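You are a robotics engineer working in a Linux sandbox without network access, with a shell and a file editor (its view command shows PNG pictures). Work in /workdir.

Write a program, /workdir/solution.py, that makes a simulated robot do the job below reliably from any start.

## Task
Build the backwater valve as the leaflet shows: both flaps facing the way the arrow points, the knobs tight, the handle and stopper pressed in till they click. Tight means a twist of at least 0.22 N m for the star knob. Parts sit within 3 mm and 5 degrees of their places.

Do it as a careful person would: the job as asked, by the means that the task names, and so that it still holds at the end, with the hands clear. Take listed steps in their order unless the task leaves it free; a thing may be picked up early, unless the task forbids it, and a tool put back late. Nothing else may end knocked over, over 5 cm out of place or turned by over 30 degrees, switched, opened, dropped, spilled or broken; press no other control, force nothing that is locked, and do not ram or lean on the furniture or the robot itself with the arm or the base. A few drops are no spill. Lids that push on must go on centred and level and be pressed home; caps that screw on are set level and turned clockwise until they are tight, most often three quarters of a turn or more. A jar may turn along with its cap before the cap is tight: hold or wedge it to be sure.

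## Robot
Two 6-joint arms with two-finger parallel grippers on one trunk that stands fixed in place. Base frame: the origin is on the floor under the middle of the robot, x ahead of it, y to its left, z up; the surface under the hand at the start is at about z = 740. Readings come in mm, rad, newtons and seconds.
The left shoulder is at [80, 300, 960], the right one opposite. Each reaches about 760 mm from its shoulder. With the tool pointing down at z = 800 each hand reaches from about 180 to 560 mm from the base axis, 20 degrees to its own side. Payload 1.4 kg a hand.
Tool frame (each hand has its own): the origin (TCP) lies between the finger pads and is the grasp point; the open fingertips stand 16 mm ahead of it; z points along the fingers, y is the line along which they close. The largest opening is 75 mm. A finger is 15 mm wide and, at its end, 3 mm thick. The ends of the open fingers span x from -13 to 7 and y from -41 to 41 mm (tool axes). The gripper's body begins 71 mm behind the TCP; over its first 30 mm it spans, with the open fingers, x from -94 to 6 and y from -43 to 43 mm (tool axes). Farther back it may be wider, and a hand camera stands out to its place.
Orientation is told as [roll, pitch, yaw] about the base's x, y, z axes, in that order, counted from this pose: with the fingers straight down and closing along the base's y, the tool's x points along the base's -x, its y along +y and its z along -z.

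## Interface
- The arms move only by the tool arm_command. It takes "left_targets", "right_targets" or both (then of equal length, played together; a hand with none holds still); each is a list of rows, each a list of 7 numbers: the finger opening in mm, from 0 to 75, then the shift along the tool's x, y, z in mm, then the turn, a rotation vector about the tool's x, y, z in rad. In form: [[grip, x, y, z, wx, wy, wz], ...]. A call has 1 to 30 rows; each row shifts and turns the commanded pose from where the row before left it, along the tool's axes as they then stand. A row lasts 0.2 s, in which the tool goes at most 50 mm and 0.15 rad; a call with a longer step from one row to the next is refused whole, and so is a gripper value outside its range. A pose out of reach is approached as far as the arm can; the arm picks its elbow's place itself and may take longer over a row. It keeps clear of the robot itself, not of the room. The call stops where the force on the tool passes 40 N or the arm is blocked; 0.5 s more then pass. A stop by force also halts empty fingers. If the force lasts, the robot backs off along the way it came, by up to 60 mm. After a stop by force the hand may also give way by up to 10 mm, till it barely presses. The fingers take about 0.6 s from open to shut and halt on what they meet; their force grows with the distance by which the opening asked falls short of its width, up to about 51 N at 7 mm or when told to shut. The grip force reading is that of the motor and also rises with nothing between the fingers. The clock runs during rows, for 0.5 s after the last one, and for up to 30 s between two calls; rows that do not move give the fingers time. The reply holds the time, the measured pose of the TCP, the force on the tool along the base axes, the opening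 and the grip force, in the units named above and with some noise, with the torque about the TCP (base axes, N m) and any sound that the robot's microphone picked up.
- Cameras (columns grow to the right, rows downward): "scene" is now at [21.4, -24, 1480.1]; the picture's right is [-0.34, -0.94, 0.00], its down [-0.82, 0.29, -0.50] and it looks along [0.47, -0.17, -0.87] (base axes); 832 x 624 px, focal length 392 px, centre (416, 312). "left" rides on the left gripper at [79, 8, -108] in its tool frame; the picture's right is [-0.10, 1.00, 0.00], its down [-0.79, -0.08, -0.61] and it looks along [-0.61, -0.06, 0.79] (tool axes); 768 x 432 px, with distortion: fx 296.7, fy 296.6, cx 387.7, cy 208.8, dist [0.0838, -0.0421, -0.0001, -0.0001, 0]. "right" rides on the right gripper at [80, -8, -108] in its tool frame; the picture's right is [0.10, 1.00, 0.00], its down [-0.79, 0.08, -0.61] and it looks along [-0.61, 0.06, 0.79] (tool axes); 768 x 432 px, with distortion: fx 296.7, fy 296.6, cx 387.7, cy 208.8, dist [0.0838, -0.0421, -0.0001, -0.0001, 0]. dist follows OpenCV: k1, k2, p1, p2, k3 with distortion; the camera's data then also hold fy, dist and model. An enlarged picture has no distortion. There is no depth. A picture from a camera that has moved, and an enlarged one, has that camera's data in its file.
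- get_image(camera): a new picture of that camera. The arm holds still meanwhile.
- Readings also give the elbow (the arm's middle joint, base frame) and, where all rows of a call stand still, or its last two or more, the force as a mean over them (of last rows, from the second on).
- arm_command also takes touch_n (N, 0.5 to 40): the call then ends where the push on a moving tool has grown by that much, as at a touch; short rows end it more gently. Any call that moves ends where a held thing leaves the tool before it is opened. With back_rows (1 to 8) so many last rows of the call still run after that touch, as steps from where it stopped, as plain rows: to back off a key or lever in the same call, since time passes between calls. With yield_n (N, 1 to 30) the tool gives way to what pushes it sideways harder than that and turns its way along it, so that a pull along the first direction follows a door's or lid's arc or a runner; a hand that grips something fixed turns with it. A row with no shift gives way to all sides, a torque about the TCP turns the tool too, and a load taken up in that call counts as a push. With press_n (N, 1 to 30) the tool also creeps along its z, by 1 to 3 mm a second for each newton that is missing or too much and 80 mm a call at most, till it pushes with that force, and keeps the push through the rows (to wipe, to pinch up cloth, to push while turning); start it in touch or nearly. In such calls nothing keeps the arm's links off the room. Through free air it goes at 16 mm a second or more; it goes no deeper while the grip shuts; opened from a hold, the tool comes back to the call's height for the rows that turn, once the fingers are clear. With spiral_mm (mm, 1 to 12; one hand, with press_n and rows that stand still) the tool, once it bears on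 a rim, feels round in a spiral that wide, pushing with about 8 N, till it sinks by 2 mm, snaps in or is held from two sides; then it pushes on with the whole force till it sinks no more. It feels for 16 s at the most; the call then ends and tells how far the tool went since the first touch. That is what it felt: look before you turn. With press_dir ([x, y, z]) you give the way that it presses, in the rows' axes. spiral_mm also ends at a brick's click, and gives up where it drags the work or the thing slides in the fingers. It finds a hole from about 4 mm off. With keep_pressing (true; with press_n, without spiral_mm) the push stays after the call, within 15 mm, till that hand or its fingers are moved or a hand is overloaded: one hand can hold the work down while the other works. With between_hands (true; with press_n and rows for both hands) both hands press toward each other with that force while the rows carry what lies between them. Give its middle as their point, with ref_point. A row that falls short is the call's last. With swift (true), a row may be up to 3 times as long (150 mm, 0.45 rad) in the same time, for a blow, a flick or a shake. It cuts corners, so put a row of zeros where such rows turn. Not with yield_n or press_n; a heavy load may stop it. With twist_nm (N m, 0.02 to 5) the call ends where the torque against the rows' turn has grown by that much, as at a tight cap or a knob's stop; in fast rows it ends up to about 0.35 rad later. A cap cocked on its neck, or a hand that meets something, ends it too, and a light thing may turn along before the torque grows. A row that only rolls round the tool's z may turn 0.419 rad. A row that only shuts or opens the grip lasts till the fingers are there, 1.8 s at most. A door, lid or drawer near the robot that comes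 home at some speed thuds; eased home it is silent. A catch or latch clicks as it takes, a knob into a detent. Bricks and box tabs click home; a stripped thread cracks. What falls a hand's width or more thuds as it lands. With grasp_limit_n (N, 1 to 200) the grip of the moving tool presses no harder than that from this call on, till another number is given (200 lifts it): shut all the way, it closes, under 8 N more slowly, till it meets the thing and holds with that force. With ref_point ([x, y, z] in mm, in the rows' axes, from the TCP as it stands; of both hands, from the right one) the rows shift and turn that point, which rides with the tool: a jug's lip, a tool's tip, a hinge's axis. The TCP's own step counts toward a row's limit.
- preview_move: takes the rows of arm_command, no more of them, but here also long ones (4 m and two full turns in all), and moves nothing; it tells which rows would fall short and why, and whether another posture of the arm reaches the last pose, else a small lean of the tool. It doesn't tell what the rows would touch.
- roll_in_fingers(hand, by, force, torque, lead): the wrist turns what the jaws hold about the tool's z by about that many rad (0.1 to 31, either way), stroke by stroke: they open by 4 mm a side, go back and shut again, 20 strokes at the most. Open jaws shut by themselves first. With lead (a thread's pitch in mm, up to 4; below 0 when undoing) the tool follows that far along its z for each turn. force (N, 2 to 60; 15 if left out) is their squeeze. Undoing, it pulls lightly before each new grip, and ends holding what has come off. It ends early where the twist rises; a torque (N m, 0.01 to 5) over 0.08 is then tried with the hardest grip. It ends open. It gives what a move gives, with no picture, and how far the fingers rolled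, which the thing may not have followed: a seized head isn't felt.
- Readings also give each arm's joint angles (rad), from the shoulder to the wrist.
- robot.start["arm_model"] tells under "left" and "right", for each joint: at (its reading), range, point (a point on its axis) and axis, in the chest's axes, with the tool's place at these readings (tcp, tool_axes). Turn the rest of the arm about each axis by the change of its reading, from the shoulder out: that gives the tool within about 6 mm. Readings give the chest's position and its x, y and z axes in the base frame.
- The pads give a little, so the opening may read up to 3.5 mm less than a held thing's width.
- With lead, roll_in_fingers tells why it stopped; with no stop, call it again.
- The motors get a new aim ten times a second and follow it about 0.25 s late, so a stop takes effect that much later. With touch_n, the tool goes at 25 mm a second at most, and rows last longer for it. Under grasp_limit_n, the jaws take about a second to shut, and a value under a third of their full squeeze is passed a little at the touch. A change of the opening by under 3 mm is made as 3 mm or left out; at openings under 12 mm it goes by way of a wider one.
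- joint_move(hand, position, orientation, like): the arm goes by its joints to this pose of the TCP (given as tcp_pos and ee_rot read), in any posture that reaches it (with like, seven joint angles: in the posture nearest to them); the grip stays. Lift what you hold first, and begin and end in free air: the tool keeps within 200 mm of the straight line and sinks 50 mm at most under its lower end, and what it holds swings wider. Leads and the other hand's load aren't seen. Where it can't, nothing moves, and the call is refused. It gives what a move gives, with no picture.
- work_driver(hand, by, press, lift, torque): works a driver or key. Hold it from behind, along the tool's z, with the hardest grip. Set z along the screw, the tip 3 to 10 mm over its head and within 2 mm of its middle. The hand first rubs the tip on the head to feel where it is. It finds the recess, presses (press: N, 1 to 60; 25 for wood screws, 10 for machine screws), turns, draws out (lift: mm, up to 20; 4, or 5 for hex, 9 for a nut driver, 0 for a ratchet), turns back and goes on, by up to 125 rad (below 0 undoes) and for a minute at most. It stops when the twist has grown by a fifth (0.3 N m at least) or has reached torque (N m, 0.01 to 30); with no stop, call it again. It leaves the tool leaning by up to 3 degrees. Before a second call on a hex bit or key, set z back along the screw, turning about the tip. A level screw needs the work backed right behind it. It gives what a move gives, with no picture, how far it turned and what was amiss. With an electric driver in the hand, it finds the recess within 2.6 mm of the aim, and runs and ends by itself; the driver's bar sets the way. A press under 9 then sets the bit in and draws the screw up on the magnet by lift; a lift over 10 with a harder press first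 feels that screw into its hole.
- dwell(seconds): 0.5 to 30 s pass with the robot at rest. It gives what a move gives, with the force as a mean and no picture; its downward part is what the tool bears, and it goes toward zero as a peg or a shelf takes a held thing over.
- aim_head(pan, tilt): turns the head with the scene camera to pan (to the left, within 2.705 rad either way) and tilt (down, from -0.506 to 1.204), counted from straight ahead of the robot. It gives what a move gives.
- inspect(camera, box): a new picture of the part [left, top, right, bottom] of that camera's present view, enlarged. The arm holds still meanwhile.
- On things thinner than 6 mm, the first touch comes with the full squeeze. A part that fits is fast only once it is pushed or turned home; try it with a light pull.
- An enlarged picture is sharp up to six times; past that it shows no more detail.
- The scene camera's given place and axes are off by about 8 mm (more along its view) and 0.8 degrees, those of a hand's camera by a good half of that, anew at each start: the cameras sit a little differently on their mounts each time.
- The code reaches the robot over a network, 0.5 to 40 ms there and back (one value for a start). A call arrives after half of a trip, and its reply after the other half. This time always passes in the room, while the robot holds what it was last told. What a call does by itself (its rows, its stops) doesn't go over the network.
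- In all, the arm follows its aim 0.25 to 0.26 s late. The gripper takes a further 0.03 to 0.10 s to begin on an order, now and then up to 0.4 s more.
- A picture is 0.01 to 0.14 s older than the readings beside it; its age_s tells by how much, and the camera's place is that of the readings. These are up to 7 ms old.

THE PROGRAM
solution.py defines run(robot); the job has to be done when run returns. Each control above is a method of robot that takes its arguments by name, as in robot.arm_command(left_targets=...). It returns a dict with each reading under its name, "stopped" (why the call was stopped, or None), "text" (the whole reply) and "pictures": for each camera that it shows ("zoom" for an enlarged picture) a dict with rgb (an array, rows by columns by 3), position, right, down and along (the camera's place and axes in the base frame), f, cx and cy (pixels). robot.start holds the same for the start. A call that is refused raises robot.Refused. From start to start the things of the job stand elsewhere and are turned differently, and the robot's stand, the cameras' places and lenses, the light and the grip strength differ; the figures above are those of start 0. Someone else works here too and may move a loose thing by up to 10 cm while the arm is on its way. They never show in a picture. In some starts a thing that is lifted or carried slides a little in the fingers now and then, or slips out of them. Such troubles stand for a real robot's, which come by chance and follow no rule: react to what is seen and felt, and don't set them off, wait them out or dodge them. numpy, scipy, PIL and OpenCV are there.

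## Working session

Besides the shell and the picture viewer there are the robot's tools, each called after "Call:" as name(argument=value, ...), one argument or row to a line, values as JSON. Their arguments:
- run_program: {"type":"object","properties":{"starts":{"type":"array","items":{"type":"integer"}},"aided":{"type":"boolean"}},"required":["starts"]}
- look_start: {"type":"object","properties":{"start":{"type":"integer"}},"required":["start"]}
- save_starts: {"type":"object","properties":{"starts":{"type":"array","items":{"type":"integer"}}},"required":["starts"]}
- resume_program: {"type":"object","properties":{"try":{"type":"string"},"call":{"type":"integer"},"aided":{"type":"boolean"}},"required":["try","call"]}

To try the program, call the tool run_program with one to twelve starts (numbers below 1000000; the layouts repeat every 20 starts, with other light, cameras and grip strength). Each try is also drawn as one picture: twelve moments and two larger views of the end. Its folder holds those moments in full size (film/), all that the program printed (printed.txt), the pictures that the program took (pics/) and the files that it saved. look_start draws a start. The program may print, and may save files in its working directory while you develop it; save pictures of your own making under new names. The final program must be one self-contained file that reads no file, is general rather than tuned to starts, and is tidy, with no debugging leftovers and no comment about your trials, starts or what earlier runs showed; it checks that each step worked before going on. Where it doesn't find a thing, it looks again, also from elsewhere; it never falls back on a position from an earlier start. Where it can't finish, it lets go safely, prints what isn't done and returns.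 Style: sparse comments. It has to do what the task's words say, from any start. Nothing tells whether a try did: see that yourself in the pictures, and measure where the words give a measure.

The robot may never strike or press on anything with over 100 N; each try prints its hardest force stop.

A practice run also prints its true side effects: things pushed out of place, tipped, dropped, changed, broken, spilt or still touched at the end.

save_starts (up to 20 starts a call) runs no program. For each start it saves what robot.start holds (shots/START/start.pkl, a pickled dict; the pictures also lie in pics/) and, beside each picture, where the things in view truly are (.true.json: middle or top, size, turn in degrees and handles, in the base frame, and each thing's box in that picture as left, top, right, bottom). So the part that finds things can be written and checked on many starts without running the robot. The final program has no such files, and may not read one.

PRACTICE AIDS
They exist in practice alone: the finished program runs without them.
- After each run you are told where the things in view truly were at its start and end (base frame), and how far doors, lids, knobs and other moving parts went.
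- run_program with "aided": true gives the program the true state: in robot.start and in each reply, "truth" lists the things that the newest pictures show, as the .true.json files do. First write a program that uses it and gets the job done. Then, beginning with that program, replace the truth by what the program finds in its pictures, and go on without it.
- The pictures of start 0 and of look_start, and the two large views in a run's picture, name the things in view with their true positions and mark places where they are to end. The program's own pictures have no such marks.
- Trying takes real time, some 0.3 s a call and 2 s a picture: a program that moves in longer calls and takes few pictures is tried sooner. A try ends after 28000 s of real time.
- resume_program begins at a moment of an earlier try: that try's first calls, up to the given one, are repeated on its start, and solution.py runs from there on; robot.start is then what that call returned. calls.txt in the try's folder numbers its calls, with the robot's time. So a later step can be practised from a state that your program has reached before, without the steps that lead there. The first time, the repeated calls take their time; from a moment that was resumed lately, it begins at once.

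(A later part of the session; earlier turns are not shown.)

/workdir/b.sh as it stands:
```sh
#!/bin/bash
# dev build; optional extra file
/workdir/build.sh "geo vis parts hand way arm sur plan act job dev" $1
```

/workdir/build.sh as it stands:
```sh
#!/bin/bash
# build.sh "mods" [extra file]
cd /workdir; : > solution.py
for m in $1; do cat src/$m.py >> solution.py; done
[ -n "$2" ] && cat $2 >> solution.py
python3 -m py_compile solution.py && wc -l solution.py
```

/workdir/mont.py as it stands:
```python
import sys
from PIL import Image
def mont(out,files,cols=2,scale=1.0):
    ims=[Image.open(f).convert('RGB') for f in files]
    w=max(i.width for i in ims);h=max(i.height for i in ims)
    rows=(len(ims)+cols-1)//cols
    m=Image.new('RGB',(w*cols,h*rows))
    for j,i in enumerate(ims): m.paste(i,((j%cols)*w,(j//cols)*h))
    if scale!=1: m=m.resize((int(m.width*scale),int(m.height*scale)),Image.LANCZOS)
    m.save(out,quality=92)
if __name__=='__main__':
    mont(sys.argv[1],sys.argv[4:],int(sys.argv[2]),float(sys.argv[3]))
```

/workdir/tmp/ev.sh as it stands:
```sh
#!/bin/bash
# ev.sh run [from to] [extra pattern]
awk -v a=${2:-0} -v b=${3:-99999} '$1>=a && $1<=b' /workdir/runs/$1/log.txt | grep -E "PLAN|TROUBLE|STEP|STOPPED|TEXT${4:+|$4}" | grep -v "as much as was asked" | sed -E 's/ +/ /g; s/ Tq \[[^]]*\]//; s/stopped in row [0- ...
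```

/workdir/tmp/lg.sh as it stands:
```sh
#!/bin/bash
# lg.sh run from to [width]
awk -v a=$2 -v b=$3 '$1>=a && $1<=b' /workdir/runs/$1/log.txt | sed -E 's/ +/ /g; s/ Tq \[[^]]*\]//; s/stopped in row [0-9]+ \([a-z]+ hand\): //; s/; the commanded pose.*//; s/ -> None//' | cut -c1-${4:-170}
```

```bash
cd /workdir; tmp/ev.sh 046_start81 | cut -c1-170; rm -rf src_046; cp -r src src_046; for s in 80 82 83 85 86; do echo "== $s"; grep -E "TROUBLE in (put|fit|screw|locate|press|start)|STOPPED" runs/039_start$s/log.txt | grep -v -E "as much as was asked|torque" | sed -E 's/ +/ /g' | cut -c1-150; done; grep -n "start_thread" -B22 -A8 runs/039_start80/log.txt | grep -B26 -A3 "TROUBLE in start_thread" | sed -E 's/ +/ /g; s/ Tq \[[^]]*\]//' | cut -c1-170; ./b.sh
```

```text
 258 0s TROUBLE in check_swing : the lid has swung in the fingers
 268 511s === STEP lid
 269 511s PLAN lid 6.0: (pass <-254.4,-202.8,-37.9 y-65 t28> left w14([-3,-9,18] 52)) put <-0.0,0.0,3.0 y0 t0>
 285 553s PLAN lid 1.2: put <-0.0,0.0,3.0 y0 t0>
== 80
 781 1473s TROUBLE in start_thread : the knob 4 has not caught the thread
 781 1473s TROUBLE in screw : the knob 4 has not caught the thread
== 82
== 83
1036 1929s STOPPED stopped in row 21 (right hand): the held thing left the tool; the commanded pose is now the measured one
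1036 1929s TROUBLE in put : the stopper slipped out of the fingers
== 85
 133 265s STOPPED stopped in row 5 (left hand): the held thing left the tool; the commanded pose is now the measured one
 133 265s TROUBLE in put : the black gate slipped out of the fingers
 926 1756s TROUBLE in put : the handle is not where it should be
 939 1795s STOPPED stopped in row 18 (right hand): the held thing left the tool; the commanded pose is now the measured one
 939 1795s TROUBLE in put : the handle slipped out of the fingers
== 86
1281- 773 1459s ~ gauge KNOB sup 0.72 n 105 moved [ 0.3 2.7 -0.9 1.2 0.7 0.2]
1282- 773 1459s `gauge -> None <97.2,-76.6,24.6 y-24 t1> lead [[97.2, -76.6, 24.6], [97.1, -76.6, 36.6]] 
1283- 773 1459s R settle <101.9,-78.9,50.7 y-6 t173> 0.60 [[-8.42 -1.07 25.87]
1284- [-6.91 -1.22 13.97]] 8 -> 0.58 | at [101.8 -78.6 51.3] lag [0.1 0.1 0.4] open 36.3 F [-1. -1. -1.] 
1285- 773 1459s lower right <97.0,-77.0,18.0 y-24 t0> 6
1286- 774 1461s R glide <101.9,-78.9,45.3 y-6 t173> 20 touch_n=14 -> None | at [102.8 -78.3 46. ] lag [ 0.6 -0.8 0.7] open 36.3 F [-0. 0. -1.] 
1287- 775 1462s R glide <101.9,-78.9,44.7 y-6 t173> 20 touch_n=14 -> None | at [102.6 -78.2 45.9] lag [ 0.7 -0.6 1.2] open 36.3 F [-1. 0. 2.] 
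1288- 775 1462s `lower -> True 
1289- 775 1462s gauge right [[ 0. 0. 0.]
1290- [ 0. 0. 12.]] left
1291- 776 1462s ~ regard KNOB sup 0.83 n 98 moved [-0.2 -1.4 2.7 -2.4 0.1 -0.6]
1292- 776 1462s ~ regard KNOB sup 0.84 n 96 moved [-0.2 -1.6 3.1 -2.6 0.2 -0.7]
1293- 776 1462s ~ set_by_valve shape sup 0.74 n 326 moved [-0. 1. 1.2 -0.9 0. -0.4]
1294- 777 1462s ~ set_by_valve shape sup 0.35 n 109 moved [-0. -0.6 -0.2 -0.1 -0. 0.1]
1295- 777 1462s ~ gauge KNOB sup 0.71 n 105 moved [ 0.1 3. -0.9 1.7 0.4 -0.1]
1296- 777 1462s `gauge -> None <97.6,-76.1,19.5 y-24 t0> lead [[97.6, -76.1, 19.5], [97.5, -76.1, 31.5]] 
1297- 777 1462s `put -> (right (<97.0,-77.0,40.0 y-24 t0> <97.0,-77.0,24.0 y-24 t0> <97.0,-77.0,18.0 y-24 t0> <97.0,-77.0,11.0 y-24 t0> <97.0,-77.0,11.0 y-33 t0> <97.0,-7
1298- 777 1462s work_in right <97.0,-77.0,18.0 y-24 t0> 2.50
1299- 778 1468s send {} | at [104.6 -75.6 46.5] lag [ 4.5 -4.6 2.9] open 36.3 F [-0. -0. 2.]
1300- 778 1468s screw right (97.00 -77.00) 18.00 1.26
1301- 778 1468s fit_strokes right <101.8,-78.7,37.9 y-6 t171> [ 378.12 -445.65 901. ] 1.26
1302- 778 1468s `fit_strokes -> (0.06 0) 
1303: 778 1468s start_thread right <101.8,-78.7,44.9 y-6 t171> [ 378.12 -445.65 908. ]
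1304- 779 1471s send {'twist_nm': 0.25} | at [103.3 -80.1 46.4] lag [ 0.7 -4.2 3.9] open 36.3 F [-1. -0. 3.]
1305- 780 1472s R glide <100.8,-80.5,53.9 y-28 t171> 30 -> None | at [101.8 -80.2 52.9] lag [ 0.3 -0.9 -1. ] open 36.3 F [-0. -1. -2.] 
1306- 781 1473s R glide <100.8,-80.5,59.9 y-28 t171> 30 -> None | at [101.8 -79.7 59.8] lag [ 0.8 -0.9 0. ] open 36.3 F [-1. 0. -0.] 
1307: 781 1473s TROUBLE in start_thread : the knob 4 has not caught the thread
1308- 781 1473s TROUBLE in screw : the knob 4 has not caught the thread
1309- 781 1473s recover
1310- 781 1473s clear_off left
3094 solution.py
```

Call:
run_program(
  starts=[88,89,90,91,92,93],
)

```text
start 88: the program ran to its end; ended at 1582 s after 552 calls; force stops 0; side effects: none; picture: runs/047_start88/film.png
truly, at the start (base frame, mm): steel flap gate middle [643.0, 226.0, 815.0], turned -176.0 degrees; black flap gate middle [713.0, 231.0, 815.0], turned -176.0 degrees; lid gasket middle [411.0, 234.0, 757.0], turned -87.0 degrees; backwater valve lid middle [577.0, -368.0, 758.0], turned -83.0 degrees; star knob middle [550.0, 185.0, 753.0], turned -64.0 degrees; star knob middle [381.0, -381.0, 753.0], turned -15.0 degrees; star knob middle [379.0, -2.0, 753.0], turned 59.0 degrees; locking handle middle [359.0, -112.0, 752.0], turned 144.0 degrees; test stopper middle [455.0, -180.0, 756.0], turned 74.0 degrees; lever block middle [415.0, -290.0, 757.0], turned -90.0 degrees; gasket rest middle [411.0, 234.0, 748.0], turned -87.0 degrees; gate rack middle [683.0, 229.0, 762.0], turned 4.0 degrees
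truly, at the end (base frame, mm): lid gasket middle [570.0, -41.0, 891.0], turned -90.0 degrees; backwater valve lid middle [571.0, -40.0, 911.0], turned -90.0 degrees; star knob middle [550.0, 185.0, 753.0], turned -64.0 degrees; star knob middle [670.0, -178.0, 756.0], turned 148.0 degrees; star knob middle [381.0, -381.0, 753.0], turned -15.0 degrees; star knob middle [379.0, -2.0, 753.0], turned 59.0 degrees; locking handle middle [359.0, -112.0, 752.0], turned 144.0 degrees; test stopper middle [455.0, -180.0, 756.0], turned 74.0 degrees
the knob 1 was not found; trying again
no way found to bring the knob 1 to its place; trying again
no way found to bring the knob 1 to its place; trying again
no way found to bring the knob 1 to its place; trying again
no way found to bring the knob 1 to its place; trying again
no way found to bring the knob 1 to its place; trying again
no way found to bring the knob 1 to its place; trying again
no way found to press on the knob 1; trying again
no way found to press on the knob 1; trying again
no way found to press on the knob 1; trying again
no way found to press on the knob 1; trying again
no way found to press on the knob 1; trying again
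Stopped: no way found to press on the knob 1. Not done: knob 1, knob 2, knob 3, knob 4, handle, stopper.
calls 552 pics 202 real 1977 rss 488

start 89: the program ran to its end; ended at 2131 s after 1179 calls; force stops 0; side effects: none; picture: runs/047_start89/film.png
truly, at the start (base frame, mm): steel flap gate middle [658.0, 230.0, 815.0], turned 149.0 degrees; black flap gate middle [718.0, 194.0, 815.0], turned 149.0 degrees; lid gasket middle [479.0, 280.0, 757.0], turned -81.0 degrees; backwater valve lid middle [596.0, -416.0, 758.0], turned 0.0 degrees; star knob middle [425.0, -271.0, 753.0], turned 100.0 degrees; star knob middle [342.0, -71.0, 753.0], turned -168.0 degrees; star knob middle [373.0, -190.0, 753.0], turned -160.0 degrees; star knob middle [474.0, 88.0, 753.0], turned 137.0 degrees; locking handle middle [382.0, -424.0, 752.0], turned 174.0 degrees; test stopper middle [436.0, -96.0, 756.0], turned 176.0 degrees; lever block middle [415.0, -340.0, 757.0], turned -90.0 degrees; gasket rest middle [479.0, 280.0, 748.0], turned -81.0 degrees; gate rack middle [692.0, 209.0, 762.0], turned -31.0 degrees
truly, at the end (base frame, mm): steel flap gate middle [571.0, -47.0, 823.0], turned -90.0 degrees; black flap gate middle [570.0, -118.0, 823.0], turned -90.0 degrees; lid gasket middle [570.0, -90.0, 891.0], turned -90.0 degrees; backwater valve lid middle [570.0, -91.0, 911.0], turned -90.0 degrees; star knob middle [646.0, -188.0, 914.0], turned -126.0 degrees; star knob middle [492.0, -187.0, 914.0], turned -165.0 degrees; star knob middle [493.0, 6.0, 914.0], turned -93.0 degrees; star knob middle [646.0, 7.0, 914.0], turned -175.0 degrees; locking handle middle [571.0, -149.0, 912.0], turned 92.0 degrees; test stopper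 middle [570.0, -27.0, 917.0], turned -170.0 degrees
The valve is built.
calls 1179 pics 196 real 2266 rss 311

start 90: the program ran to its end; ended at 2047 s after 1092 calls; force stops 0; side effects: none; picture: runs/047_start90/film.png
truly, at the start (base frame, mm): steel flap gate middle [659.0, 274.0, 815.0], turned 144.0 degrees; black flap gate middle [716.0, 232.0, 815.0], turned 144.0 degrees; lid gasket middle [441.0, 305.0, 757.0], turned -73.0 degrees; backwater valve lid middle [600.0, -486.0, 758.0], turned 85.0 degrees; star knob middle [322.0, 12.0, 753.0], turned -152.0 degrees; star knob middle [394.0, 18.0, 753.0], turned -115.0 degrees; star knob middle [339.0, -319.0, 753.0], turned -133.0 degrees; star knob middle [384.0, -424.0, 753.0], turned 82.0 degrees; locking handle middle [387.0, -200.0, 752.0], turned -167.0 degrees; test stopper middle [551.0, -306.0, 756.0], turned -69.0 degrees; lever block middle [415.0, -290.0, 757.0], turned -90.0 degrees; gasket rest middle [441.0, 305.0, 748.0], turned -73.0 degrees; gate rack middle [692.0, 250.0, 762.0], turned -36.0 degrees
truly, at the end (base frame, mm): steel flap gate middle [571.0, 2.0, 823.0], turned -90.0 degrees; black flap gate middle [571.0, -68.0, 823.0], turned -90.0 degrees; lid gasket middle [570.0, -40.0, 891.0], turned -90.0 degrees; backwater valve lid middle [571.0, -40.0, 911.0], turned -90.0 degrees; star knob middle [492.0, -138.0, 914.0], turned -153.0 degrees; star knob middle [648.0, 57.0, 914.0], turned -11.0 degrees; star knob middle [493.0, 56.0, 914.0], turned -93.0 degrees; star knob middle [646.0, -136.0, 914.0], turned 151.0 degrees; locking handle middle [571.0, -98.0, 912.0], turned 90.0 degrees; test stopper middle [571.0, 24.0, 917.0], turned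 -41.0 degrees
the lid is not where it should be; trying again
the knob 1 has not caught the thread; trying again
The valve is built.
calls 1092 pics 206 real 2203 rss 310

start 91: the program ran to its end; ended at 2110 s after 1143 calls; force stops 0; side effects: none; picture: runs/047_start91/film.png
truly, at the start (base frame, mm): steel flap gate middle [691.0, 302.0, 815.0], turned -160.0 degrees; black flap gate middle [757.0, 326.0, 815.0], turned -160.0 degrees; lid gasket middle [449.0, 373.0, 757.0], turned -76.0 degrees; backwater valve lid middle [611.0, -295.0, 758.0], turned -91.0 degrees; star knob middle [397.0, 171.0, 753.0], turned 180.0 degrees; star knob middle [434.0, -338.0, 753.0], turned -110.0 degrees; star knob middle [440.0, -61.0, 753.0], turned -75.0 degrees; star knob middle [411.0, 81.0, 753.0], turned -2.0 degrees; locking handle middle [349.0, -91.0, 752.0], turned -30.0 degrees; test stopper middle [442.0, -453.0, 756.0], turned -21.0 degrees; lever block middle [415.0, -240.0, 757.0], turned -90.0 degrees; gasket rest middle [449.0, 373.0, 748.0], turned -76.0 degrees; gate rack middle [728.0, 316.0, 762.0], turned 20.0 degrees
truly, at the end (base frame, mm): steel flap gate middle [570.0, 53.0, 823.0], turned -90.0 degrees; black flap gate middle [570.0, -17.0, 823.0], turned -90.0 degrees; lid gasket middle [570.0, 11.0, 891.0], turned -90.0 degrees; backwater valve lid middle [571.0, 9.0, 911.0], turned -90.0 degrees; star knob middle [492.0, -87.0, 914.0], turned -168.0 degrees; star knob middle [648.0, -87.0, 914.0], turned 13.0 degrees; star knob middle [648.0, 106.0, 914.0], turned -38.0 degrees; star knob middle [494.0, 108.0, 914.0], turned 40.0 degrees; locking handle middle [571.0, -49.0, 912.0], turned 90.0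 degrees; test stopper middle [571.0, 73.0, 917.0], turned 40.0 degrees
The valve is built.
calls 1143 pics 183 real 2217 rss 307

start 92: the program ran to its end; ended at 2120 s after 1195 calls; force stops 0; side effects: none; picture: runs/047_start92/film.png
truly, at the start (base frame, mm): steel flap gate middle [669.0, 121.0, 815.0], turned -147.0 degrees; black flap gate middle [728.0, 159.0, 815.0], turned -147.0 degrees; lid gasket middle [504.0, 255.0, 757.0], turned -87.0 degrees; backwater valve lid middle [506.0, -514.0, 758.0], turned 82.0 degrees; star knob middle [404.0, 40.0, 753.0], turned 163.0 degrees; star knob middle [407.0, -51.0, 753.0], turned 5.0 degrees; star knob middle [384.0, -143.0, 753.0], turned -179.0 degrees; star knob middle [325.0, 13.0, 753.0], turned -177.0 degrees; locking handle middle [416.0, -216.0, 752.0], turned -81.0 degrees; test stopper middle [361.0, -451.0, 756.0], turned 81.0 degrees; lever block middle [415.0, -340.0, 757.0], turned -90.0 degrees; gasket rest middle [504.0, 255.0, 748.0], turned -87.0 degrees; gate rack middle [703.0, 143.0, 762.0], turned 33.0 degrees; backwater valve leaflet middle [838.0, -405.0, 873.0], turned -111.0 degrees
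truly, at the end (base frame, mm): steel flap gate middle [569.0, -48.0, 823.0], turned -90.0 degrees; black flap gate middle [570.0, -118.0, 823.0], turned -90.0 degrees; lid gasket middle [570.0, -90.0, 891.0], turned -90.0 degrees; backwater valve lid middle [571.0, -91.0, 911.0], turned -90.0 degrees; star knob middle [646.0, -187.0, 914.0], turned -161.0 degrees; star knob middle [648.0, 8.0, 914.0], turned 34.0 degrees; star knob middle [493.0, 6.0, 914.0], turned -92.0 degrees; star knob middle [492.0, -186.0, 914.0], turned 124.0 degrees; locking handle middle [571.0, -149.0, 912.0], turned 91.0 degrees; test stopper middle [571.0, -27.0, 917.0], turned -180.0 degrees
the knob 1 is no longer on its stud; trying again
The valve is built.
calls 1195 pics 198 real 2229 rss 303

start 93: the program ran to its end; ended at 2092 s after 1078 calls; force stops 0; side effects: none; picture: runs/047_start93/film.png
truly, at the start (base frame, mm): steel flap gate middle [223.0, 718.0, 815.0], turned -123.0 degrees; black flap gate middle [261.0, 777.0, 815.0], turned -123.0 degrees; lid gasket middle [61.0, 534.0, 757.0], turned -39.0 degrees; backwater valve lid middle [593.0, 235.0, 758.0], turned -46.0 degrees; star knob middle [228.0, 392.0, 753.0], turned -59.0 degrees; star knob middle [319.0, 292.0, 753.0], turned 9.0 degrees; star knob middle [334.0, 152.0, 753.0], turned -44.0 degrees; locking handle middle [675.0, 64.0, 752.0], turned 42.0 degrees; test stopper middle [474.0, 64.0, 756.0], turned -63.0 degrees; lever block middle [428.0, 159.0, 757.0], turned -45.0 degrees; backwater valve leaflet middle [760.0, 456.0, 873.0], turned -62.0 degrees
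truly, at the end (base frame, mm): backwater valve lid middle [361.0, 446.0, 911.0], turned -45.0 degrees; star knob middle [485.0, 431.0, 914.0], turned -26.0 degrees; star knob middle [238.0, 461.0, 914.0], turned 59.0 degrees; star knob middle [346.0, 570.0, 914.0], turned 129.0 degrees; star knob middle [376.0, 322.0, 914.0], turned -12.0 degrees; locking handle middle [402.0, 405.0, 912.0], turned 136.0 degrees; test stopper middle [316.0, 491.0, 917.0], turned 25.0 degrees; gasket rest middle [61.0, 534.0, 748.0], turned -39.0 degrees; gate rack middle [244.0, 749.0, 762.0], turned 57.0 degrees
The valve is built.
calls 1078 pics 201 real 2312 rss 306
```

```bash
cd /workdir && tmp/ev.sh 047_start88 0 600 "confirm|rummage|fetch|drag |move_aside|thing " | head -70 | cut -c1-150
```

```text
 9 16s confirm leaflet LEAFLET scene fit0.73/170
 10 16s `confirm -> leaflet 
 10 16s confirm lid LID scene fit0.82/260
 11 16s `confirm -> lid 
 11 16s confirm gasket GASKET scene fit0.88/318
 12 16s `confirm -> gasket 
 12 16s confirm steel gate GATE scene fit0.68/138
 13 16s `confirm -> steel gate 
 13 16s confirm black gate GATE scene fit0.72/106
 14 16s `confirm -> black gate 
 14 16s confirm knob 1 KNOB scene fit0.94/29
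 15 16s `confirm -> knob 1 
 15 16s confirm knob 2 KNOB scene fit0.92/32
 16 16s `confirm -> knob 2 
 16 16s confirm knob 3 KNOB scene fit0.89/25
 17 16s `confirm -> knob 3 
 17 16s confirm handle HANDLE scene fit0.75/43
 18 16s `confirm -> handle 
 18 16s confirm stopper STOPPER scene fit0.76/51
 19 16s `confirm -> stopper 
 19 16s confirm block BLOCK scene fit0.85/76
 20 16s `confirm -> block 
 60 127s confirm knob 4 KNOB right fit0.84/40
 61 127s `confirm -> knob 4 
 62 134s thing leaflet <335.7,312.8,-149.3 y-14 t0> [ 885.2 -373.8 873.2] yaw -104.3 
 62 134s thing lid <328.4,6.8,-150.2 y7 t0> [ 578.3 -366.4 757.4] yaw -82.8 
 62 134s thing gasket <-274.2,-159.5,-133.9 y3 t0> [413.7 236.5 757.6] yaw -87.1 
 62 134s thing steel gate <-266.2,77.9,-139.9 y-86 t2> [646.1 227.6 815.1] yaw -175.9 
 62 134s thing black gate <-272.2,150.0,-140.7 y-86 t3> [717.4 233.1 814.3] yaw -175.8 
 62 134s thing knob 1 <341.6,-190.0,-150.0 y-69 t0> [ 380.2 -379.6 752.5] yaw -159.5 
 62 134s thing knob 2 <-36.8,-191.8,-150.0 y5 t0> [380.8 -2.1 752.5] yaw -85.4 
 62 134s thing knob 3 <-226.6,-20.4,-150.0 y26 t0> [553.2 187.4 752.4] yaw -64.6 
 62 134s thing handle <95.7,-228.1,-133.6 y-126 t98> [ 360.9 -110.1 752.4] yaw 143.7 
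 62 134s thing stopper <140.5,-114.3,-150.0 y-21 t0> [ 457.6 -178.2 755.3] yaw -111.6 
 62 134s thing block <250.4,-154.7,-150.4 y-0 t0> [ 417. -288. 756.6] yaw -90.2 
 62 134s thing knob 4 <21.7,173.8,-150.0 y53 t0> [747.2 -61. 752.5] yaw -37.4 
 63 134s === STEP steel gate
 64 134s PLAN steel gate 6.4: (take left w44([-5,0,125] 45)) (pass <193.8,-140.8,-67.0 y132 t50> right w6([0,-41,97] 60)) put <-45.0,0.0,-90.0 y-0 t0>
 75 154s PLAN steel gate 6.3: (pass <-94.4,-142.0,6.0 y123 t49> right w6([0,-41,97] 75)) put <-45.0,0.0,-90.0 y-0 t0>
 91 196s PLAN steel gate 1.5: put <-45.0,0.0,-90.0 y-0 t0>
 119 251s === STEP black gate
 120 251s PLAN black gate 6.6: (take left w44([-7,0,125] 90)) (pass <-253.8,-63.3,51.8 y-180 t76> right w6([0,-41,97] 38)) put <25.0,0.0,-100.5 y-0 t0
 130 269s PLAN black gate 6.7: (pass <-253.8,-63.3,51.8 y-180 t76> right w6([0,-41,97] 38)) put <25.0,0.0,-100.5 y-0 t0>
 147 312s PLAN black gate 1.1: put <25.0,0.0,-111.0 y-0 t0>
 174 366s === STEP gasket
 174 366s fetch knob 1
 175 366s PLAN gasket 11.0: (take left w26([0,-77,-4] 0)) (pass <-273.2,-85.0,11.2 y-81 t38> right w28([96,0,1] 75)) put <117.2,194.6,-34.0 y10 t90>
 186 411s PLAN gasket 11.0: (pass <-273.2,-85.0,11.2 y-81 t38> right w28([96,0,1] 75)) put <117.2,194.6,-34.0 y10 t90>
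 201 469s PLAN gasket 7.5: put <117.2,194.6,-34.0 y10 t90>
 214 521s rummage knob 1 scene .
 219 537s rummage knob 1 scene .
 222 546s rummage knob 1 left .
 225 554s rummage knob 1 left .
 228 565s rummage knob 1 left .
 229 565s `rummage -> knob 1
 233 586s `fetch -> True
 233 586s fetch knob 1
 234 586s PLAN gasket 9.7: (pass <-230.1,-140.0,-1.5 y-74 t51> left w26([0,-77,-4] 0)) (lay <-274.1,-159.4,-133.9 y3 t0>) (take right w28([96,-20,1] 4
 250 651s PLAN gasket 5.4: (lay <-274.1,-159.4,-133.9 y3 t0>) (take right w28([96,-20,1] 45)) put <122.9,123.6,-35.4 y-80 t100>
 258 677s PLAN gasket 3.4: (take right w28([96,-20,1] 45)) put <122.9,123.6,-35.4 y-80 t100>
 270 711s PLAN gasket 3.4: put <122.9,123.6,-35.4 y-80 t100>
 283 762s rummage knob 1 scene .
 286 773s rummage knob 1 scene .
 290 786s rummage knob 1 left .
 292 793s rummage knob 1 left .
 294 797s rummage knob 1 left .
 295 797s confirm knob 1 KNOB left fit0.53/14
 298 805s rummage knob 1 left .
 299 805s confirm knob 1 KNOB left fit0.35/85
 303 820s rummage knob 1 left .
```

View /workdir/runs/047_start88/film.png

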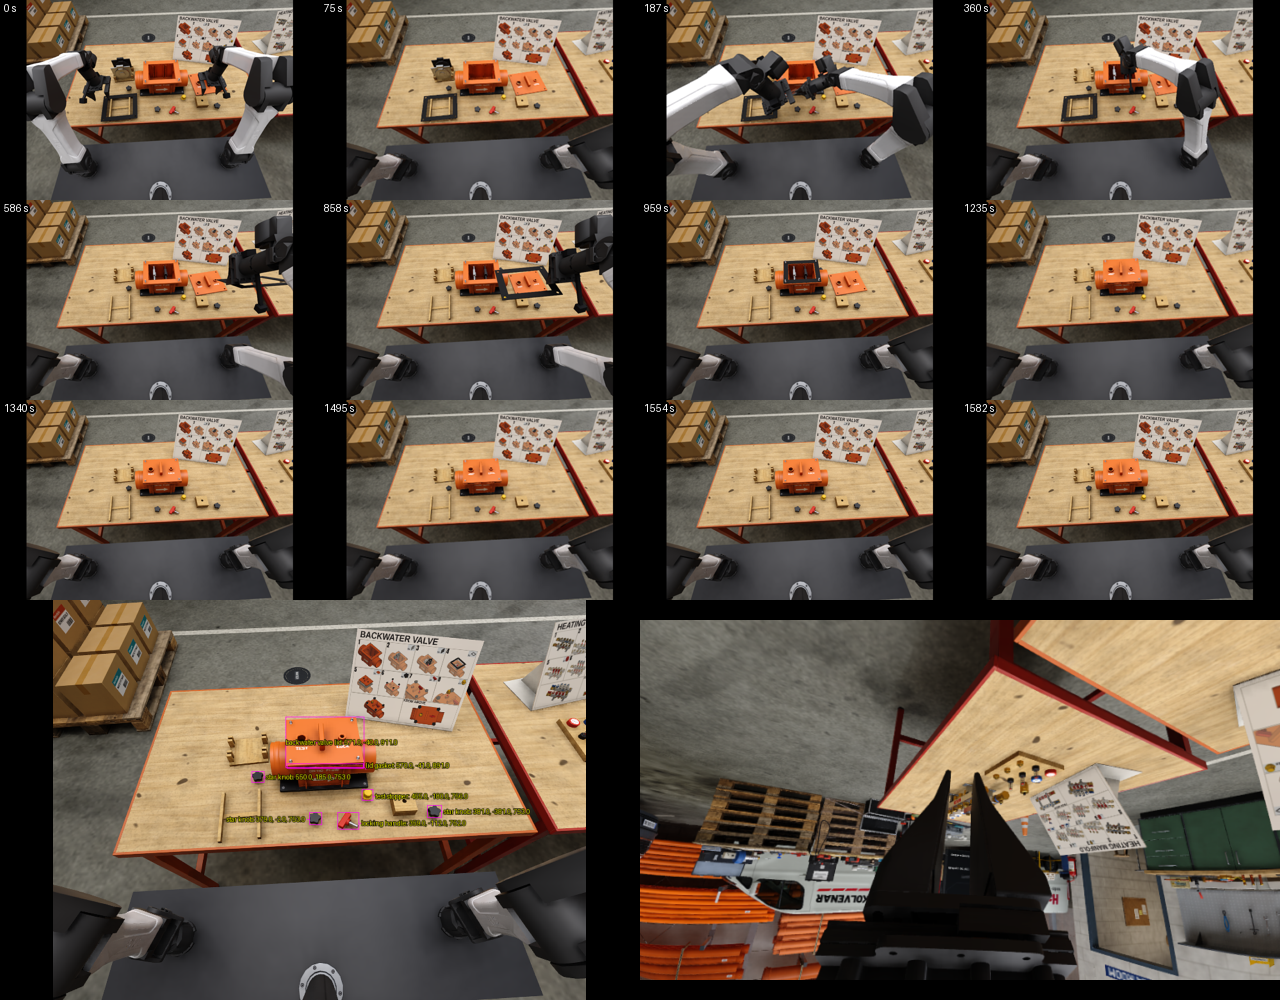

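```bash
cd /workdir && tmp/lg.sh 047_start88 201 234 170 | grep -v -E "~ (review|way)|guesses|travel \[|scan|peer|search"; echo ......; tmp/lg.sh 047_start88 270 330 170 | grep -v -E "~ (review)|guesses|travel \[|scan|peer|search"
```

```text
 201 469s ~ regard GASKET sup 0.70 n 447 moved [ 0.1 -0.6 0.3 0. -0.1 0. ]
 201 469s ~ regard GASKET sup 0.70 n 446 moved [ 0.1 -0.6 0.3 0. -0.1 0. ]
 201 469s PLAN gasket 7.5 cpu 0.0: put <117.2,194.6,-34.0 y10 t90>
 201 469s route top 1008 ends 894 911 hazard 3.7 max 10.2
 204 496s R travel <-31.4,182.0,112.2 y-155 t90> | at [-31.9 181.3 109.5] lag [-0.8 0.5 -2.7] open 27.0 F [-2. 1. 0.] 
 205 496s ~ regard GASKET sup 0.63 n 298 moved [ 1.4 -0.6 -0.5 0. 0.1 0.3]
 205 496s ~ regard GASKET sup 0.63 n 299 moved [ 1.4 -0.6 -0.5 0. 0.2 0.3]
 205 496s ~ set_by_valve BODY sup 0.00 n 0 moved [ 0. 0. 0. 0. 0. -0.]
 206 498s R glide <-31.9,180.0,112.4 y-155 t90> 35 | at [-31.6 179.4 105.9] lag [-0.7 -0.2 -6.6] open 27.0 F [ 2. 0. -1.] 
 207 500s R glide <-31.9,180.0,62.4 y-155 t90> 35 | at [-31.3 179.7 59.9] lag [-0.4 -0.6 -2.5] open 27.0 F [ 1. -0. 0.] 
 208 505s R glide <122.8,180.4,62.4 y-155 t90> 35 | at [121.9 179.6 58.7] lag [-0.9 0.9 -3.7] open 27.2 F [ 3. 0. -1.] 
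 209 507s R glide <102.8,180.4,62.4 y-155 t90> 35 | at [102.4 179.9 59.6] lag [-0.4 0.4 -2.9] open 27.2 F [-1. 0. 0.] 
 210 509s R glide <102.8,180.4,112.4 y-155 t90> 35 | at [102.5 179.7 104.9] lag [-0.7 0.3 -7.5] open 27.2 F [ 2. -0. -1.] 
 211 509s ~ regard GASKET sup 0.66 n 453 moved [ 1. -0.4 -0.3 0.3 0.1 0.7]
 211 509s ~ regard GASKET sup 0.66 n 452 moved [ 1.1 -0.4 -0.3 0.3 0.1 0.7]
 211 509s locate knob 1
 211 509s route top 1076 ends 891 1076 hazard 3.9 max 13.9
 214 521s review . (leaflet lid knob 2 knob 3 knob 4 handle stopper block)
 214 521s rummage knob 1 scene .
 216 521s uncover
 216 521s route top 1069 ends 1069 1068 hazard 8.3 max 20.5
 219 537s review . ()
 219 537s rummage knob 1 scene .
 219 537s `uncover -> True cpu 1.7
 219 537s uncover
 219 537s `uncover -> False 
 222 546s review . ()
 222 546s rummage knob 1 left .
 225 554s review . ()
 225 554s rummage knob 1 left .
 228 565s review . ()
 228 565s rummage knob 1 left .
 229 565s `rummage -> knob 1 cpu 3.9
 231 577s route top 1070 ends 1070 1068 hazard 8.4 max 20.6
 233 586s `locate -> knob 1 cpu 17.8
 233 586s `fetch -> True cpu 131.1
 233 586s fetch knob 1
 233 586s locate gasket
 234 586s review . (leaflet lid knob 1 knob 2 knob 3 knob 4 handle stopper)
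 234 586s `locate -> gasket 
 234 586s PLAN gasket 9.7 cpu 6.5: (pass <-230.1,-140.0,-1.5 y-74 t51> left w26([0,-77,-4] 0)) (lay <-274.1,-159.4,-133.9 y3 t0>) (take right w28([96,-20,1] 45)) put <122
 234 586s hand_over right <-230.1,-140.0,-1.5 y-74 t51> left w26([0,-77,-4] 0)
 234 586s route top 1065 ends 1065 879 hazard 4.7 max 13.4
......
 270 711s ~ regard GASKET sup 0.80 n 479 moved [ 2.3 0.3 -0.2 -0.3 -0.1 0.1]
 270 711s ~ regard GASKET sup 0.80 n 480 moved [ 2.8 0.3 -0.3 -0.2 -0.2 0.2]
 270 711s PLAN gasket 3.4 cpu 0.0: put <122.9,123.6,-35.4 y-80 t100>
 270 711s route top 954 ends 771 907 hazard 2.5 max 7.3
 273 736s R travel <126.4,191.4,107.5 y55 t83> | at [124.9 193.3 105.6] lag [ 1.8 1.5 -1.8] open 27.2 F [-2. -1. -0.] cpu 1.5
 274 736s ~ regard GASKET sup 0.70 n 289 moved [-0.3 3. -0.1 -0.2 -0.4 0.2]
 274 736s ~ regard GASKET sup 0.75 n 235 moved [ 8.9 -1.2 1.4 1.9 0. -12.3]
 274 736s ~ set_by_valve BODY sup 0.96 n 22 moved [ 1.3 -0. -0.6 -0.1 -0.2 -0.2]
 275 738s R glide <127.0,191.5,107.5 y55 t83> 35 | at [125.2 192.8 106. ] lag [ 1.3 1.9 -1.4] open 27.2 F [-1. 0. 0.] 
 276 740s R glide <127.0,191.5,57.5 y55 t83> 35 | at [124.1 192.1 61.5] lag [0.8 2.9 4.1] open 27.0 F [-3. 0. 1.] 
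 277 744s R glide <159.6,102.6,57.5 y55 t83> 35 | at [157.5 105.5 55.4] lag [ 3. 2.2 -2.1] open 27.0 F [ 1. 1. -1.] 
 278 745s R glide <152.8,121.4,57.5 y55 t83> 35 | at [150.2 122.5 56.9] lag [ 1.2 2.6 -0.5] open 27.0 F [-2. 0. -0.] 
 279 747s R glide <152.8,121.4,107.5 y55 t83> 35 | at [150.3 123.1 104.8] lag [ 1.8 2.6 -2.6] open 27.0 F [ 1. -0. -1.] 
 280 747s ~ regard GASKET sup 0.65 n 482 moved [-0.3 2.2 -0.1 -0.3 -0.4 -0. ]
 280 747s ~ regard GASKET sup 0.75 n 396 moved [ 9. -1.2 1.4 2. 0.1 -12.3]
 280 747s locate knob 1
 280 747s route top 1072 ends 894 1072 hazard 3.6 max 12.9
 283 762s review . (leaflet lid knob 2 knob 3 knob 4 handle stopper block)
 283 762s rummage knob 1 scene .
 284 762s ~ way KNOB sup 0.93 n 34 share [0.29 0.94] <148.1,125.6,-150.0 y-8 t0>
 284 762s uncover
 284 762s route top 1064 ends 1058 1064 hazard 6.4 max 15.3
 286 773s review . ()
 286 773s rummage knob 1 scene .
 288 773s ~ way KNOB sup 0.39 n 61 share [0.36 0.92] <151.4,135.9,-125.1 y-2 t180>
 288 773s `uncover -> True cpu 7.7
 288 773s uncover
 288 773s `uncover -> False 
 290 786s review . ()
 290 786s rummage knob 1 left .
 292 793s review . ()
 292 793s rummage knob 1 left .
 294 797s review . ()
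 294 797s rummage knob 1 left .
 295 797s confirm knob 1 KNOB left fit0.53/14
 296 797s ~ way KNOB sup 0.19 n 103 share [1. 0.77] <-574.5,471.2,-142.6 y114 t56>
 298 805s review . ()
 298 805s rummage knob 1 left .
 299 805s confirm knob 1 KNOB left fit0.35/85
 300 805s ~ way KNOB sup 0.17 n 223 share [1. 0.4] <-475.5,-31.0,-142.6 y-50 t56>
 303 820s review . ()
 303 820s rummage knob 1 left .
 305 827s review . ()
 305 827s rummage knob 1 left .
 308 835s review . ()
 308 835s rummage knob 1 left .
 311 843s review . ()
 311 843s rummage knob 1 left .
 313 851s route top 1063 ends 1063 1063 hazard 6.3 max 15.2
 314 858s TROUBLE in locate : the knob 1 was not found
 314 858s TROUBLE in fetch : the knob 1 was not found
 314 858s recover
 314 858s clear_off left
 314 858s clear_off right
 315 858s ~ regard GASKET sup 0.77 n 479 moved [ 2. 0.1 -0.6 -0.3 0. 0.5]
 315 858s ~ regard GASKET sup 0.93 n 410 moved [ -0.8 -0.9 -28.8 -1. 17.8 -0.3]
 315 858s clear_off left
 315 858s clear_off right
 316 858s ~ regard GASKET sup 0.78 n 478 moved [ 1.9 0.2 -0.6 -0.3 0.1 0.5]
 316 858s ~ regard GASKET sup 0.92 n 411 moved [ -1.5 -1. -28.1 -1. 17.9 -0.3]
 316 858s locate gasket
 317 858s review . (leaflet lid knob 2 knob 3 knob 4 handle stopper block)
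 317 858s rummage knob 1 scene .
 317 858s uncover
 317 858s route top 1064 ends 1062 1064 hazard 6.2 max 15.3
 319 866s review . ()
 319 866s rummage knob 1 scene .
 321 866s ~ way KNOB sup 0.39 n 59 share [0.35 0.95] <151.6,135.9,-125.1 y-2 t180>
 321 866s `uncover -> True cpu 6.8
 321 866s uncover
 321 866s `uncover -> False 
 323 879s review . ()
 323 879s rummage knob 1 left .
 324 879s ~ way KNOB sup 0.87 n 150 share [1. 0.98] <147.8,121.2,-150.2 y-80 t0>
 324 879s `rummage -> knob 1 cpu 3.6
 325 890s route top 1063 ends 1063 1063 hazard 6.6 max 15.3
 326 896s `locate -> gasket cpu 13.0
 326 896s fetch knob 1
 326 896s locate gasket
 327 896s review . (leaflet lid knob 1 knob 2 knob 3 knob 4 handle stopper)
 327 896s `locate -> gasket 
 327 896s `fetch -> False cpu 12.2
 327 896s locate gasket <0.0,0.0,0.0 y-0 t0> [1.5 1.5 6. 0.02 0.02 0.01]
 328 896s review . (leaflet lid knob 1 knob 2 knob 3 knob 4 handle stopper)
 328 896s `locate -> gasket 
 328 896s put gasket ((0 (<0.0,0.0,42.0 y-0 t0> <0.0,0.0,25.0 y-0 t0> <0.0,0.0,9.5 y-0 t0>)) (0 (<0.0,0.0,42.0 y180 t0> <0.0,0.0,25.0 y180 t0> <0.0,0.0,9.5 y180 t0>))) [.
 328 896s PLAN gasket 0.2 cpu 0.0: put <0.0,0.0,9.5 y-0 t0>
 328 896s route top 1062 ends 1062 924 hazard 4.9 max 12.4
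 329 918s R travel <96.1,-31.6,52.6 y-91 t135> | at [ 95.3 -32.1 54. ] lag [-0.6 0.7 1.5] open 27.0 F [0. 0. 0.] 
 329 918s post_watcher right (<0.0,0.0,42.0 y-0 t0> <0.0,0.0,25.0 y-0 t0> <0.0,0.0,9.5 y-0 t0>) [..]
 330 925s `post_watcher -> left 
 330 925s gauge right [..] left
```

```bash
cd /workdir && R=runs/047_start88; grep -E "way KNOB" $R/log.txt | sed -E 's/ +/ /g' | tail -22 | cut -c1-110; tmp/ev.sh 047_start88 330 600 "drag |move_aside|pressing|NO PLAN|R glide|L glide" | grep -A100 "STEP knob 1" | head -44 | cut -c1-150; python3 mont.py tmp/m.png 3 0.62 $R/o0229_way_KNOB.jpg $R/o0274_regard_GASKET.jpg $R/o0280_regard_GASKET.jpg $R/o0284_way_KNOB.jpg $R/o0324_way_KNOB.jpg $R/o0315_regard_GASKET.jpg
```

```text
 15 16s ~ way KNOB sup 0.82 n 179 share [1. 1.] <341.6,-190.0,-150.0 y-69 t0>
 16 16s ~ way KNOB sup 0.74 n 187 share [1. 1.] <-36.8,-191.8,-150.0 y5 t0>
 17 16s ~ way KNOB sup 0.86 n 172 share [1. 1.] <-226.6,-20.4,-150.0 y26 t0>
 61 127s ~ way KNOB sup 0.86 n 247 share [1. 1.] <21.7,173.8,-150.0 y53 t0>
 215 521s ~ way KNOB sup 1.00 n 57 share [0.18 1. ] <587.7,-41.1,-121.1 y8 t122>
 229 565s ~ way KNOB sup 0.88 n 162 share [1. 1.] <135.0,184.7,-150.0 y-62 t0>
 284 762s ~ way KNOB sup 0.93 n 34 share [0.29 0.94] <148.1,125.6,-150.0 y-8 t0>
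 288 773s ~ way KNOB sup 0.39 n 61 share [0.36 0.92] <151.4,135.9,-125.1 y-2 t180>
 296 797s ~ way KNOB sup 0.19 n 103 share [1. 0.77] <-574.5,471.2,-142.6 y114 t56>
 300 805s ~ way KNOB sup 0.17 n 223 share [1. 0.4] <-475.5,-31.0,-142.6 y-50 t56>
 321 866s ~ way KNOB sup 0.39 n 59 share [0.35 0.95] <151.6,135.9,-125.1 y-2 t180>
 324 879s ~ way KNOB sup 0.87 n 150 share [1. 0.98] <147.8,121.2,-150.2 y-80 t0>
 428 1096s ~ way KNOB sup 0.77 n 122 share [1. 0.95] <139.4,109.4,-133.1 y51 t90>
 451 1178s ~ way KNOB sup 0.77 n 135 share [1. 0.99] <131.2,106.1,-142.7 y-139 t56>
 477 1264s ~ way KNOB sup 0.82 n 119 share [1. 0.98] <137.4,113.9,-133.2 y75 t90>
 502 1348s ~ way KNOB sup 0.79 n 151 share [1. 0.97] <133.8,109.0,-133.2 y-130 t90>
 525 1426s ~ way KNOB sup 0.83 n 153 share [1. 0.98] <129.2,108.5,-133.1 y-88 t90>
 546 1504s ~ way KNOB sup 0.76 n 145 share [1. 0.96] <126.7,108.6,-133.0 y154 t90>
 404 1025s === STEP knob 1
 405 1025s NO PLAN knob 1 <147.8,121.2,-150.2 y-80 t0> pick 0 put 120
 405 1025s move_aside knob 1
 405 1025s drag knob 1
 405 1025s pressing_pose knob 1 ([ 693.26 -186.2 763.72] [ 704.21 -174.92 763.72] [ 707.38 -193.12 763.72] [ 691.05 -201.77 763.72] [ 685.91 -172.31 7
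 405 1025s `pressing_pose -> (right <162.1,128.1,-114.1 y-45 t125> [ 707.38 -193.12 763.72] [-10.42 -59.09 0. ]) 
 409 1046s R glide <160.7,132.4,-104.8 y-45 t125> 30 touch_n=10 | at [ 158.7 131.2 -103.5] lag [-1.2 2. 1.3] open 0.0 F [-2. 0. 0.] 
 411 1052s R glide <224.7,108.1,-135.4 y-49 t129> 60 | at [ 220.9 108.4 -133.3] lag [0.4 3.8 2.1] open 0.0 F [-2. 1. -0.] 
 412 1054s R glide <220.9,108.4,-88.3 y-48 t128> 60 | at [217.6 107.4 -88.4] lag [-1.1 3.2 -0.1] open 0.0 F [1. 1. 0.] 
 412 1054s TROUBLE in put : no way found to bring the knob 1 to its place
 429 1108s NO PLAN knob 1 <139.4,109.4,-133.1 y51 t90> pick 0 put 120
 429 1108s move_aside knob 1
 429 1108s drag knob 1
 429 1108s pressing_pose knob 1 ([ 693.34 -190.37 775.56] [ 707.89 -183.98 765.56] [ 703.72 -187.89 767.56] [ 697.06 -194.28 775.56] [ 690.32 -200.61 
 429 1108s `pressing_pose -> (right <163.3,117.8,-102.3 y-45 t125> [ 697.06 -194.28 775.56] [-30. -51.96 0. ]) 
 433 1128s R glide <165.7,115.2,-91.2 y-45 t125> 30 touch_n=10 | at [165.2 115.7 -89.7] lag [0.5 0.4 1.6] open 0.0 F [-0. -0. 1.] 
 435 1133s R glide <231.0,62.0,-133.5 y-52 t132> 60 | at [ 230.6 63. -133. ] lag [1. 0.4 0.5] open 0.0 F [-1. 0. 0.] 
 436 1134s R glide <230.6,63.0,-88.0 y-52 t132> 60 | at [230.6 63. -90.3] lag [ 0.1 0. -2.3] open 0.0 F [0. 0. 0.] 
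 436 1134s TROUBLE in put : no way found to bring the knob 1 to its place
 452 1188s NO PLAN knob 1 <131.2,106.1,-142.7 y-139 t56> pick 0 put 120
 452 1188s move_aside knob 1
 452 1188s drag knob 1
 452 1188s pressing_pose knob 1 ([ 687.63 -180.46 770.08] [ 700.07 -171.98 767.08] [ 684.79 -177.18 776.08] [ 702.18 -183.15 753.08] [ 677.47 -191.57 
 452 1188s `pressing_pose -> (right <162.3,100.3,-110.8 y-30 t125> [ 677.47 -191.57 767.08] [-30. -51.96 0. ]) 
 456 1206s R glide <159.4,99.7,-102.0 y-30 t125> 30 touch_n=10 | at [160.4 100.8 -99.9] lag [ 1.1 -1. 2.2] open 0.0 F [-1. -0. -0.] 
 458 1212s R glide <222.3,55.2,-134.1 y-36 t130> 60 | at [ 222.3 56.2 -132.9] lag [1. 0. 1.1] open 0.0 F [-4. 0. 0.] 
 459 1213s R glide <222.3,56.2,-87.9 y-36 t130> 60 | at [222.3 55.3 -89.5] lag [-0.9 0. -1.5] open 0.0 F [-0. 1. -0.] 
 459 1213s TROUBLE in put : no way found to bring the knob 1 to its place
 480 1281s NO PLAN knob 1 <137.4,113.9,-133.2 y75 t90> pick 0 put 120
 480 1281s move_aside knob 1
 480 1281s drag knob 1
 480 1281s pressing_pose knob 1 ([ 678.6 -191.49 775.49] [ 689.87 -202.69 765.49] [ 684.7 -200.27 767.49] [ 676.33 -196.36 775.49] [ 667.95 -192.44 76
 480 1281s `pressing_pose -> (right <162.2,101.4,-102.3 y-30 t125> [ 678.6 -191.49 775.49] [-30. -51.96 0. ]) 
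 484 1299s R glide <161.8,101.2,-92.3 y-30 t125> 30 touch_n=10 | at [163.1 102.7 -88.1] lag [ 1.6 -1.3 4.2] open 0.0 F [-0. 1. 0.] 
 486 1305s R glide <230.0,52.1,-128.1 y-37 t132> 60 | at [ 231.5 52.8 -127.1] lag [ 0.7 -1.5 1. ] open 0.0 F [-0. 0. -0.] 
 487 1306s R glide <231.5,52.8,-82.1 y-37 t132> 60 | at [233.4 53.3 -81.3] lag [ 0.6 -1.9 0.8] open 0.0 F [ 2. -0. -0.] 
 487 1306s TROUBLE in put : no way found to bring the knob 1 to its place
 503 1357s NO PLAN knob 1 <133.8,109.0,-133.2 y-130 t90> pick 0 put 120
 503 1357s move_aside knob 1
 503 1357s drag knob 1
 503 1357s pressing_pose knob 1 ([ 671.44 -186.65 775.44] [ 656.01 -182.85 765.44] [ 668.45 -191.11 775.44] [ 680.91 -199.39 765.44] [ 660.78 -186.02 
 503 1357s `pressing_pose -> (right <166.9,99.0,-110.4 y-30 t125> [ 676.17 -196.24 767.44] [-30. -51.96 0. ]) 
 507 1376s R glide <167.1,97.4,-99.9 y-30 t125> 30 touch_n=10 | at [168.9 99. -96.5] lag [ 1.6 -1.8 3.3] open 0.0 F [-1. -0. 0.] 
 509 1382s R glide <232.7,50.7,-133.9 y-37 t131> 60 | at [ 234. 51.8 -131.6] lag [ 1.1 -1.3 2.3] open 0.0 F [-1. 1. 0.] 
```

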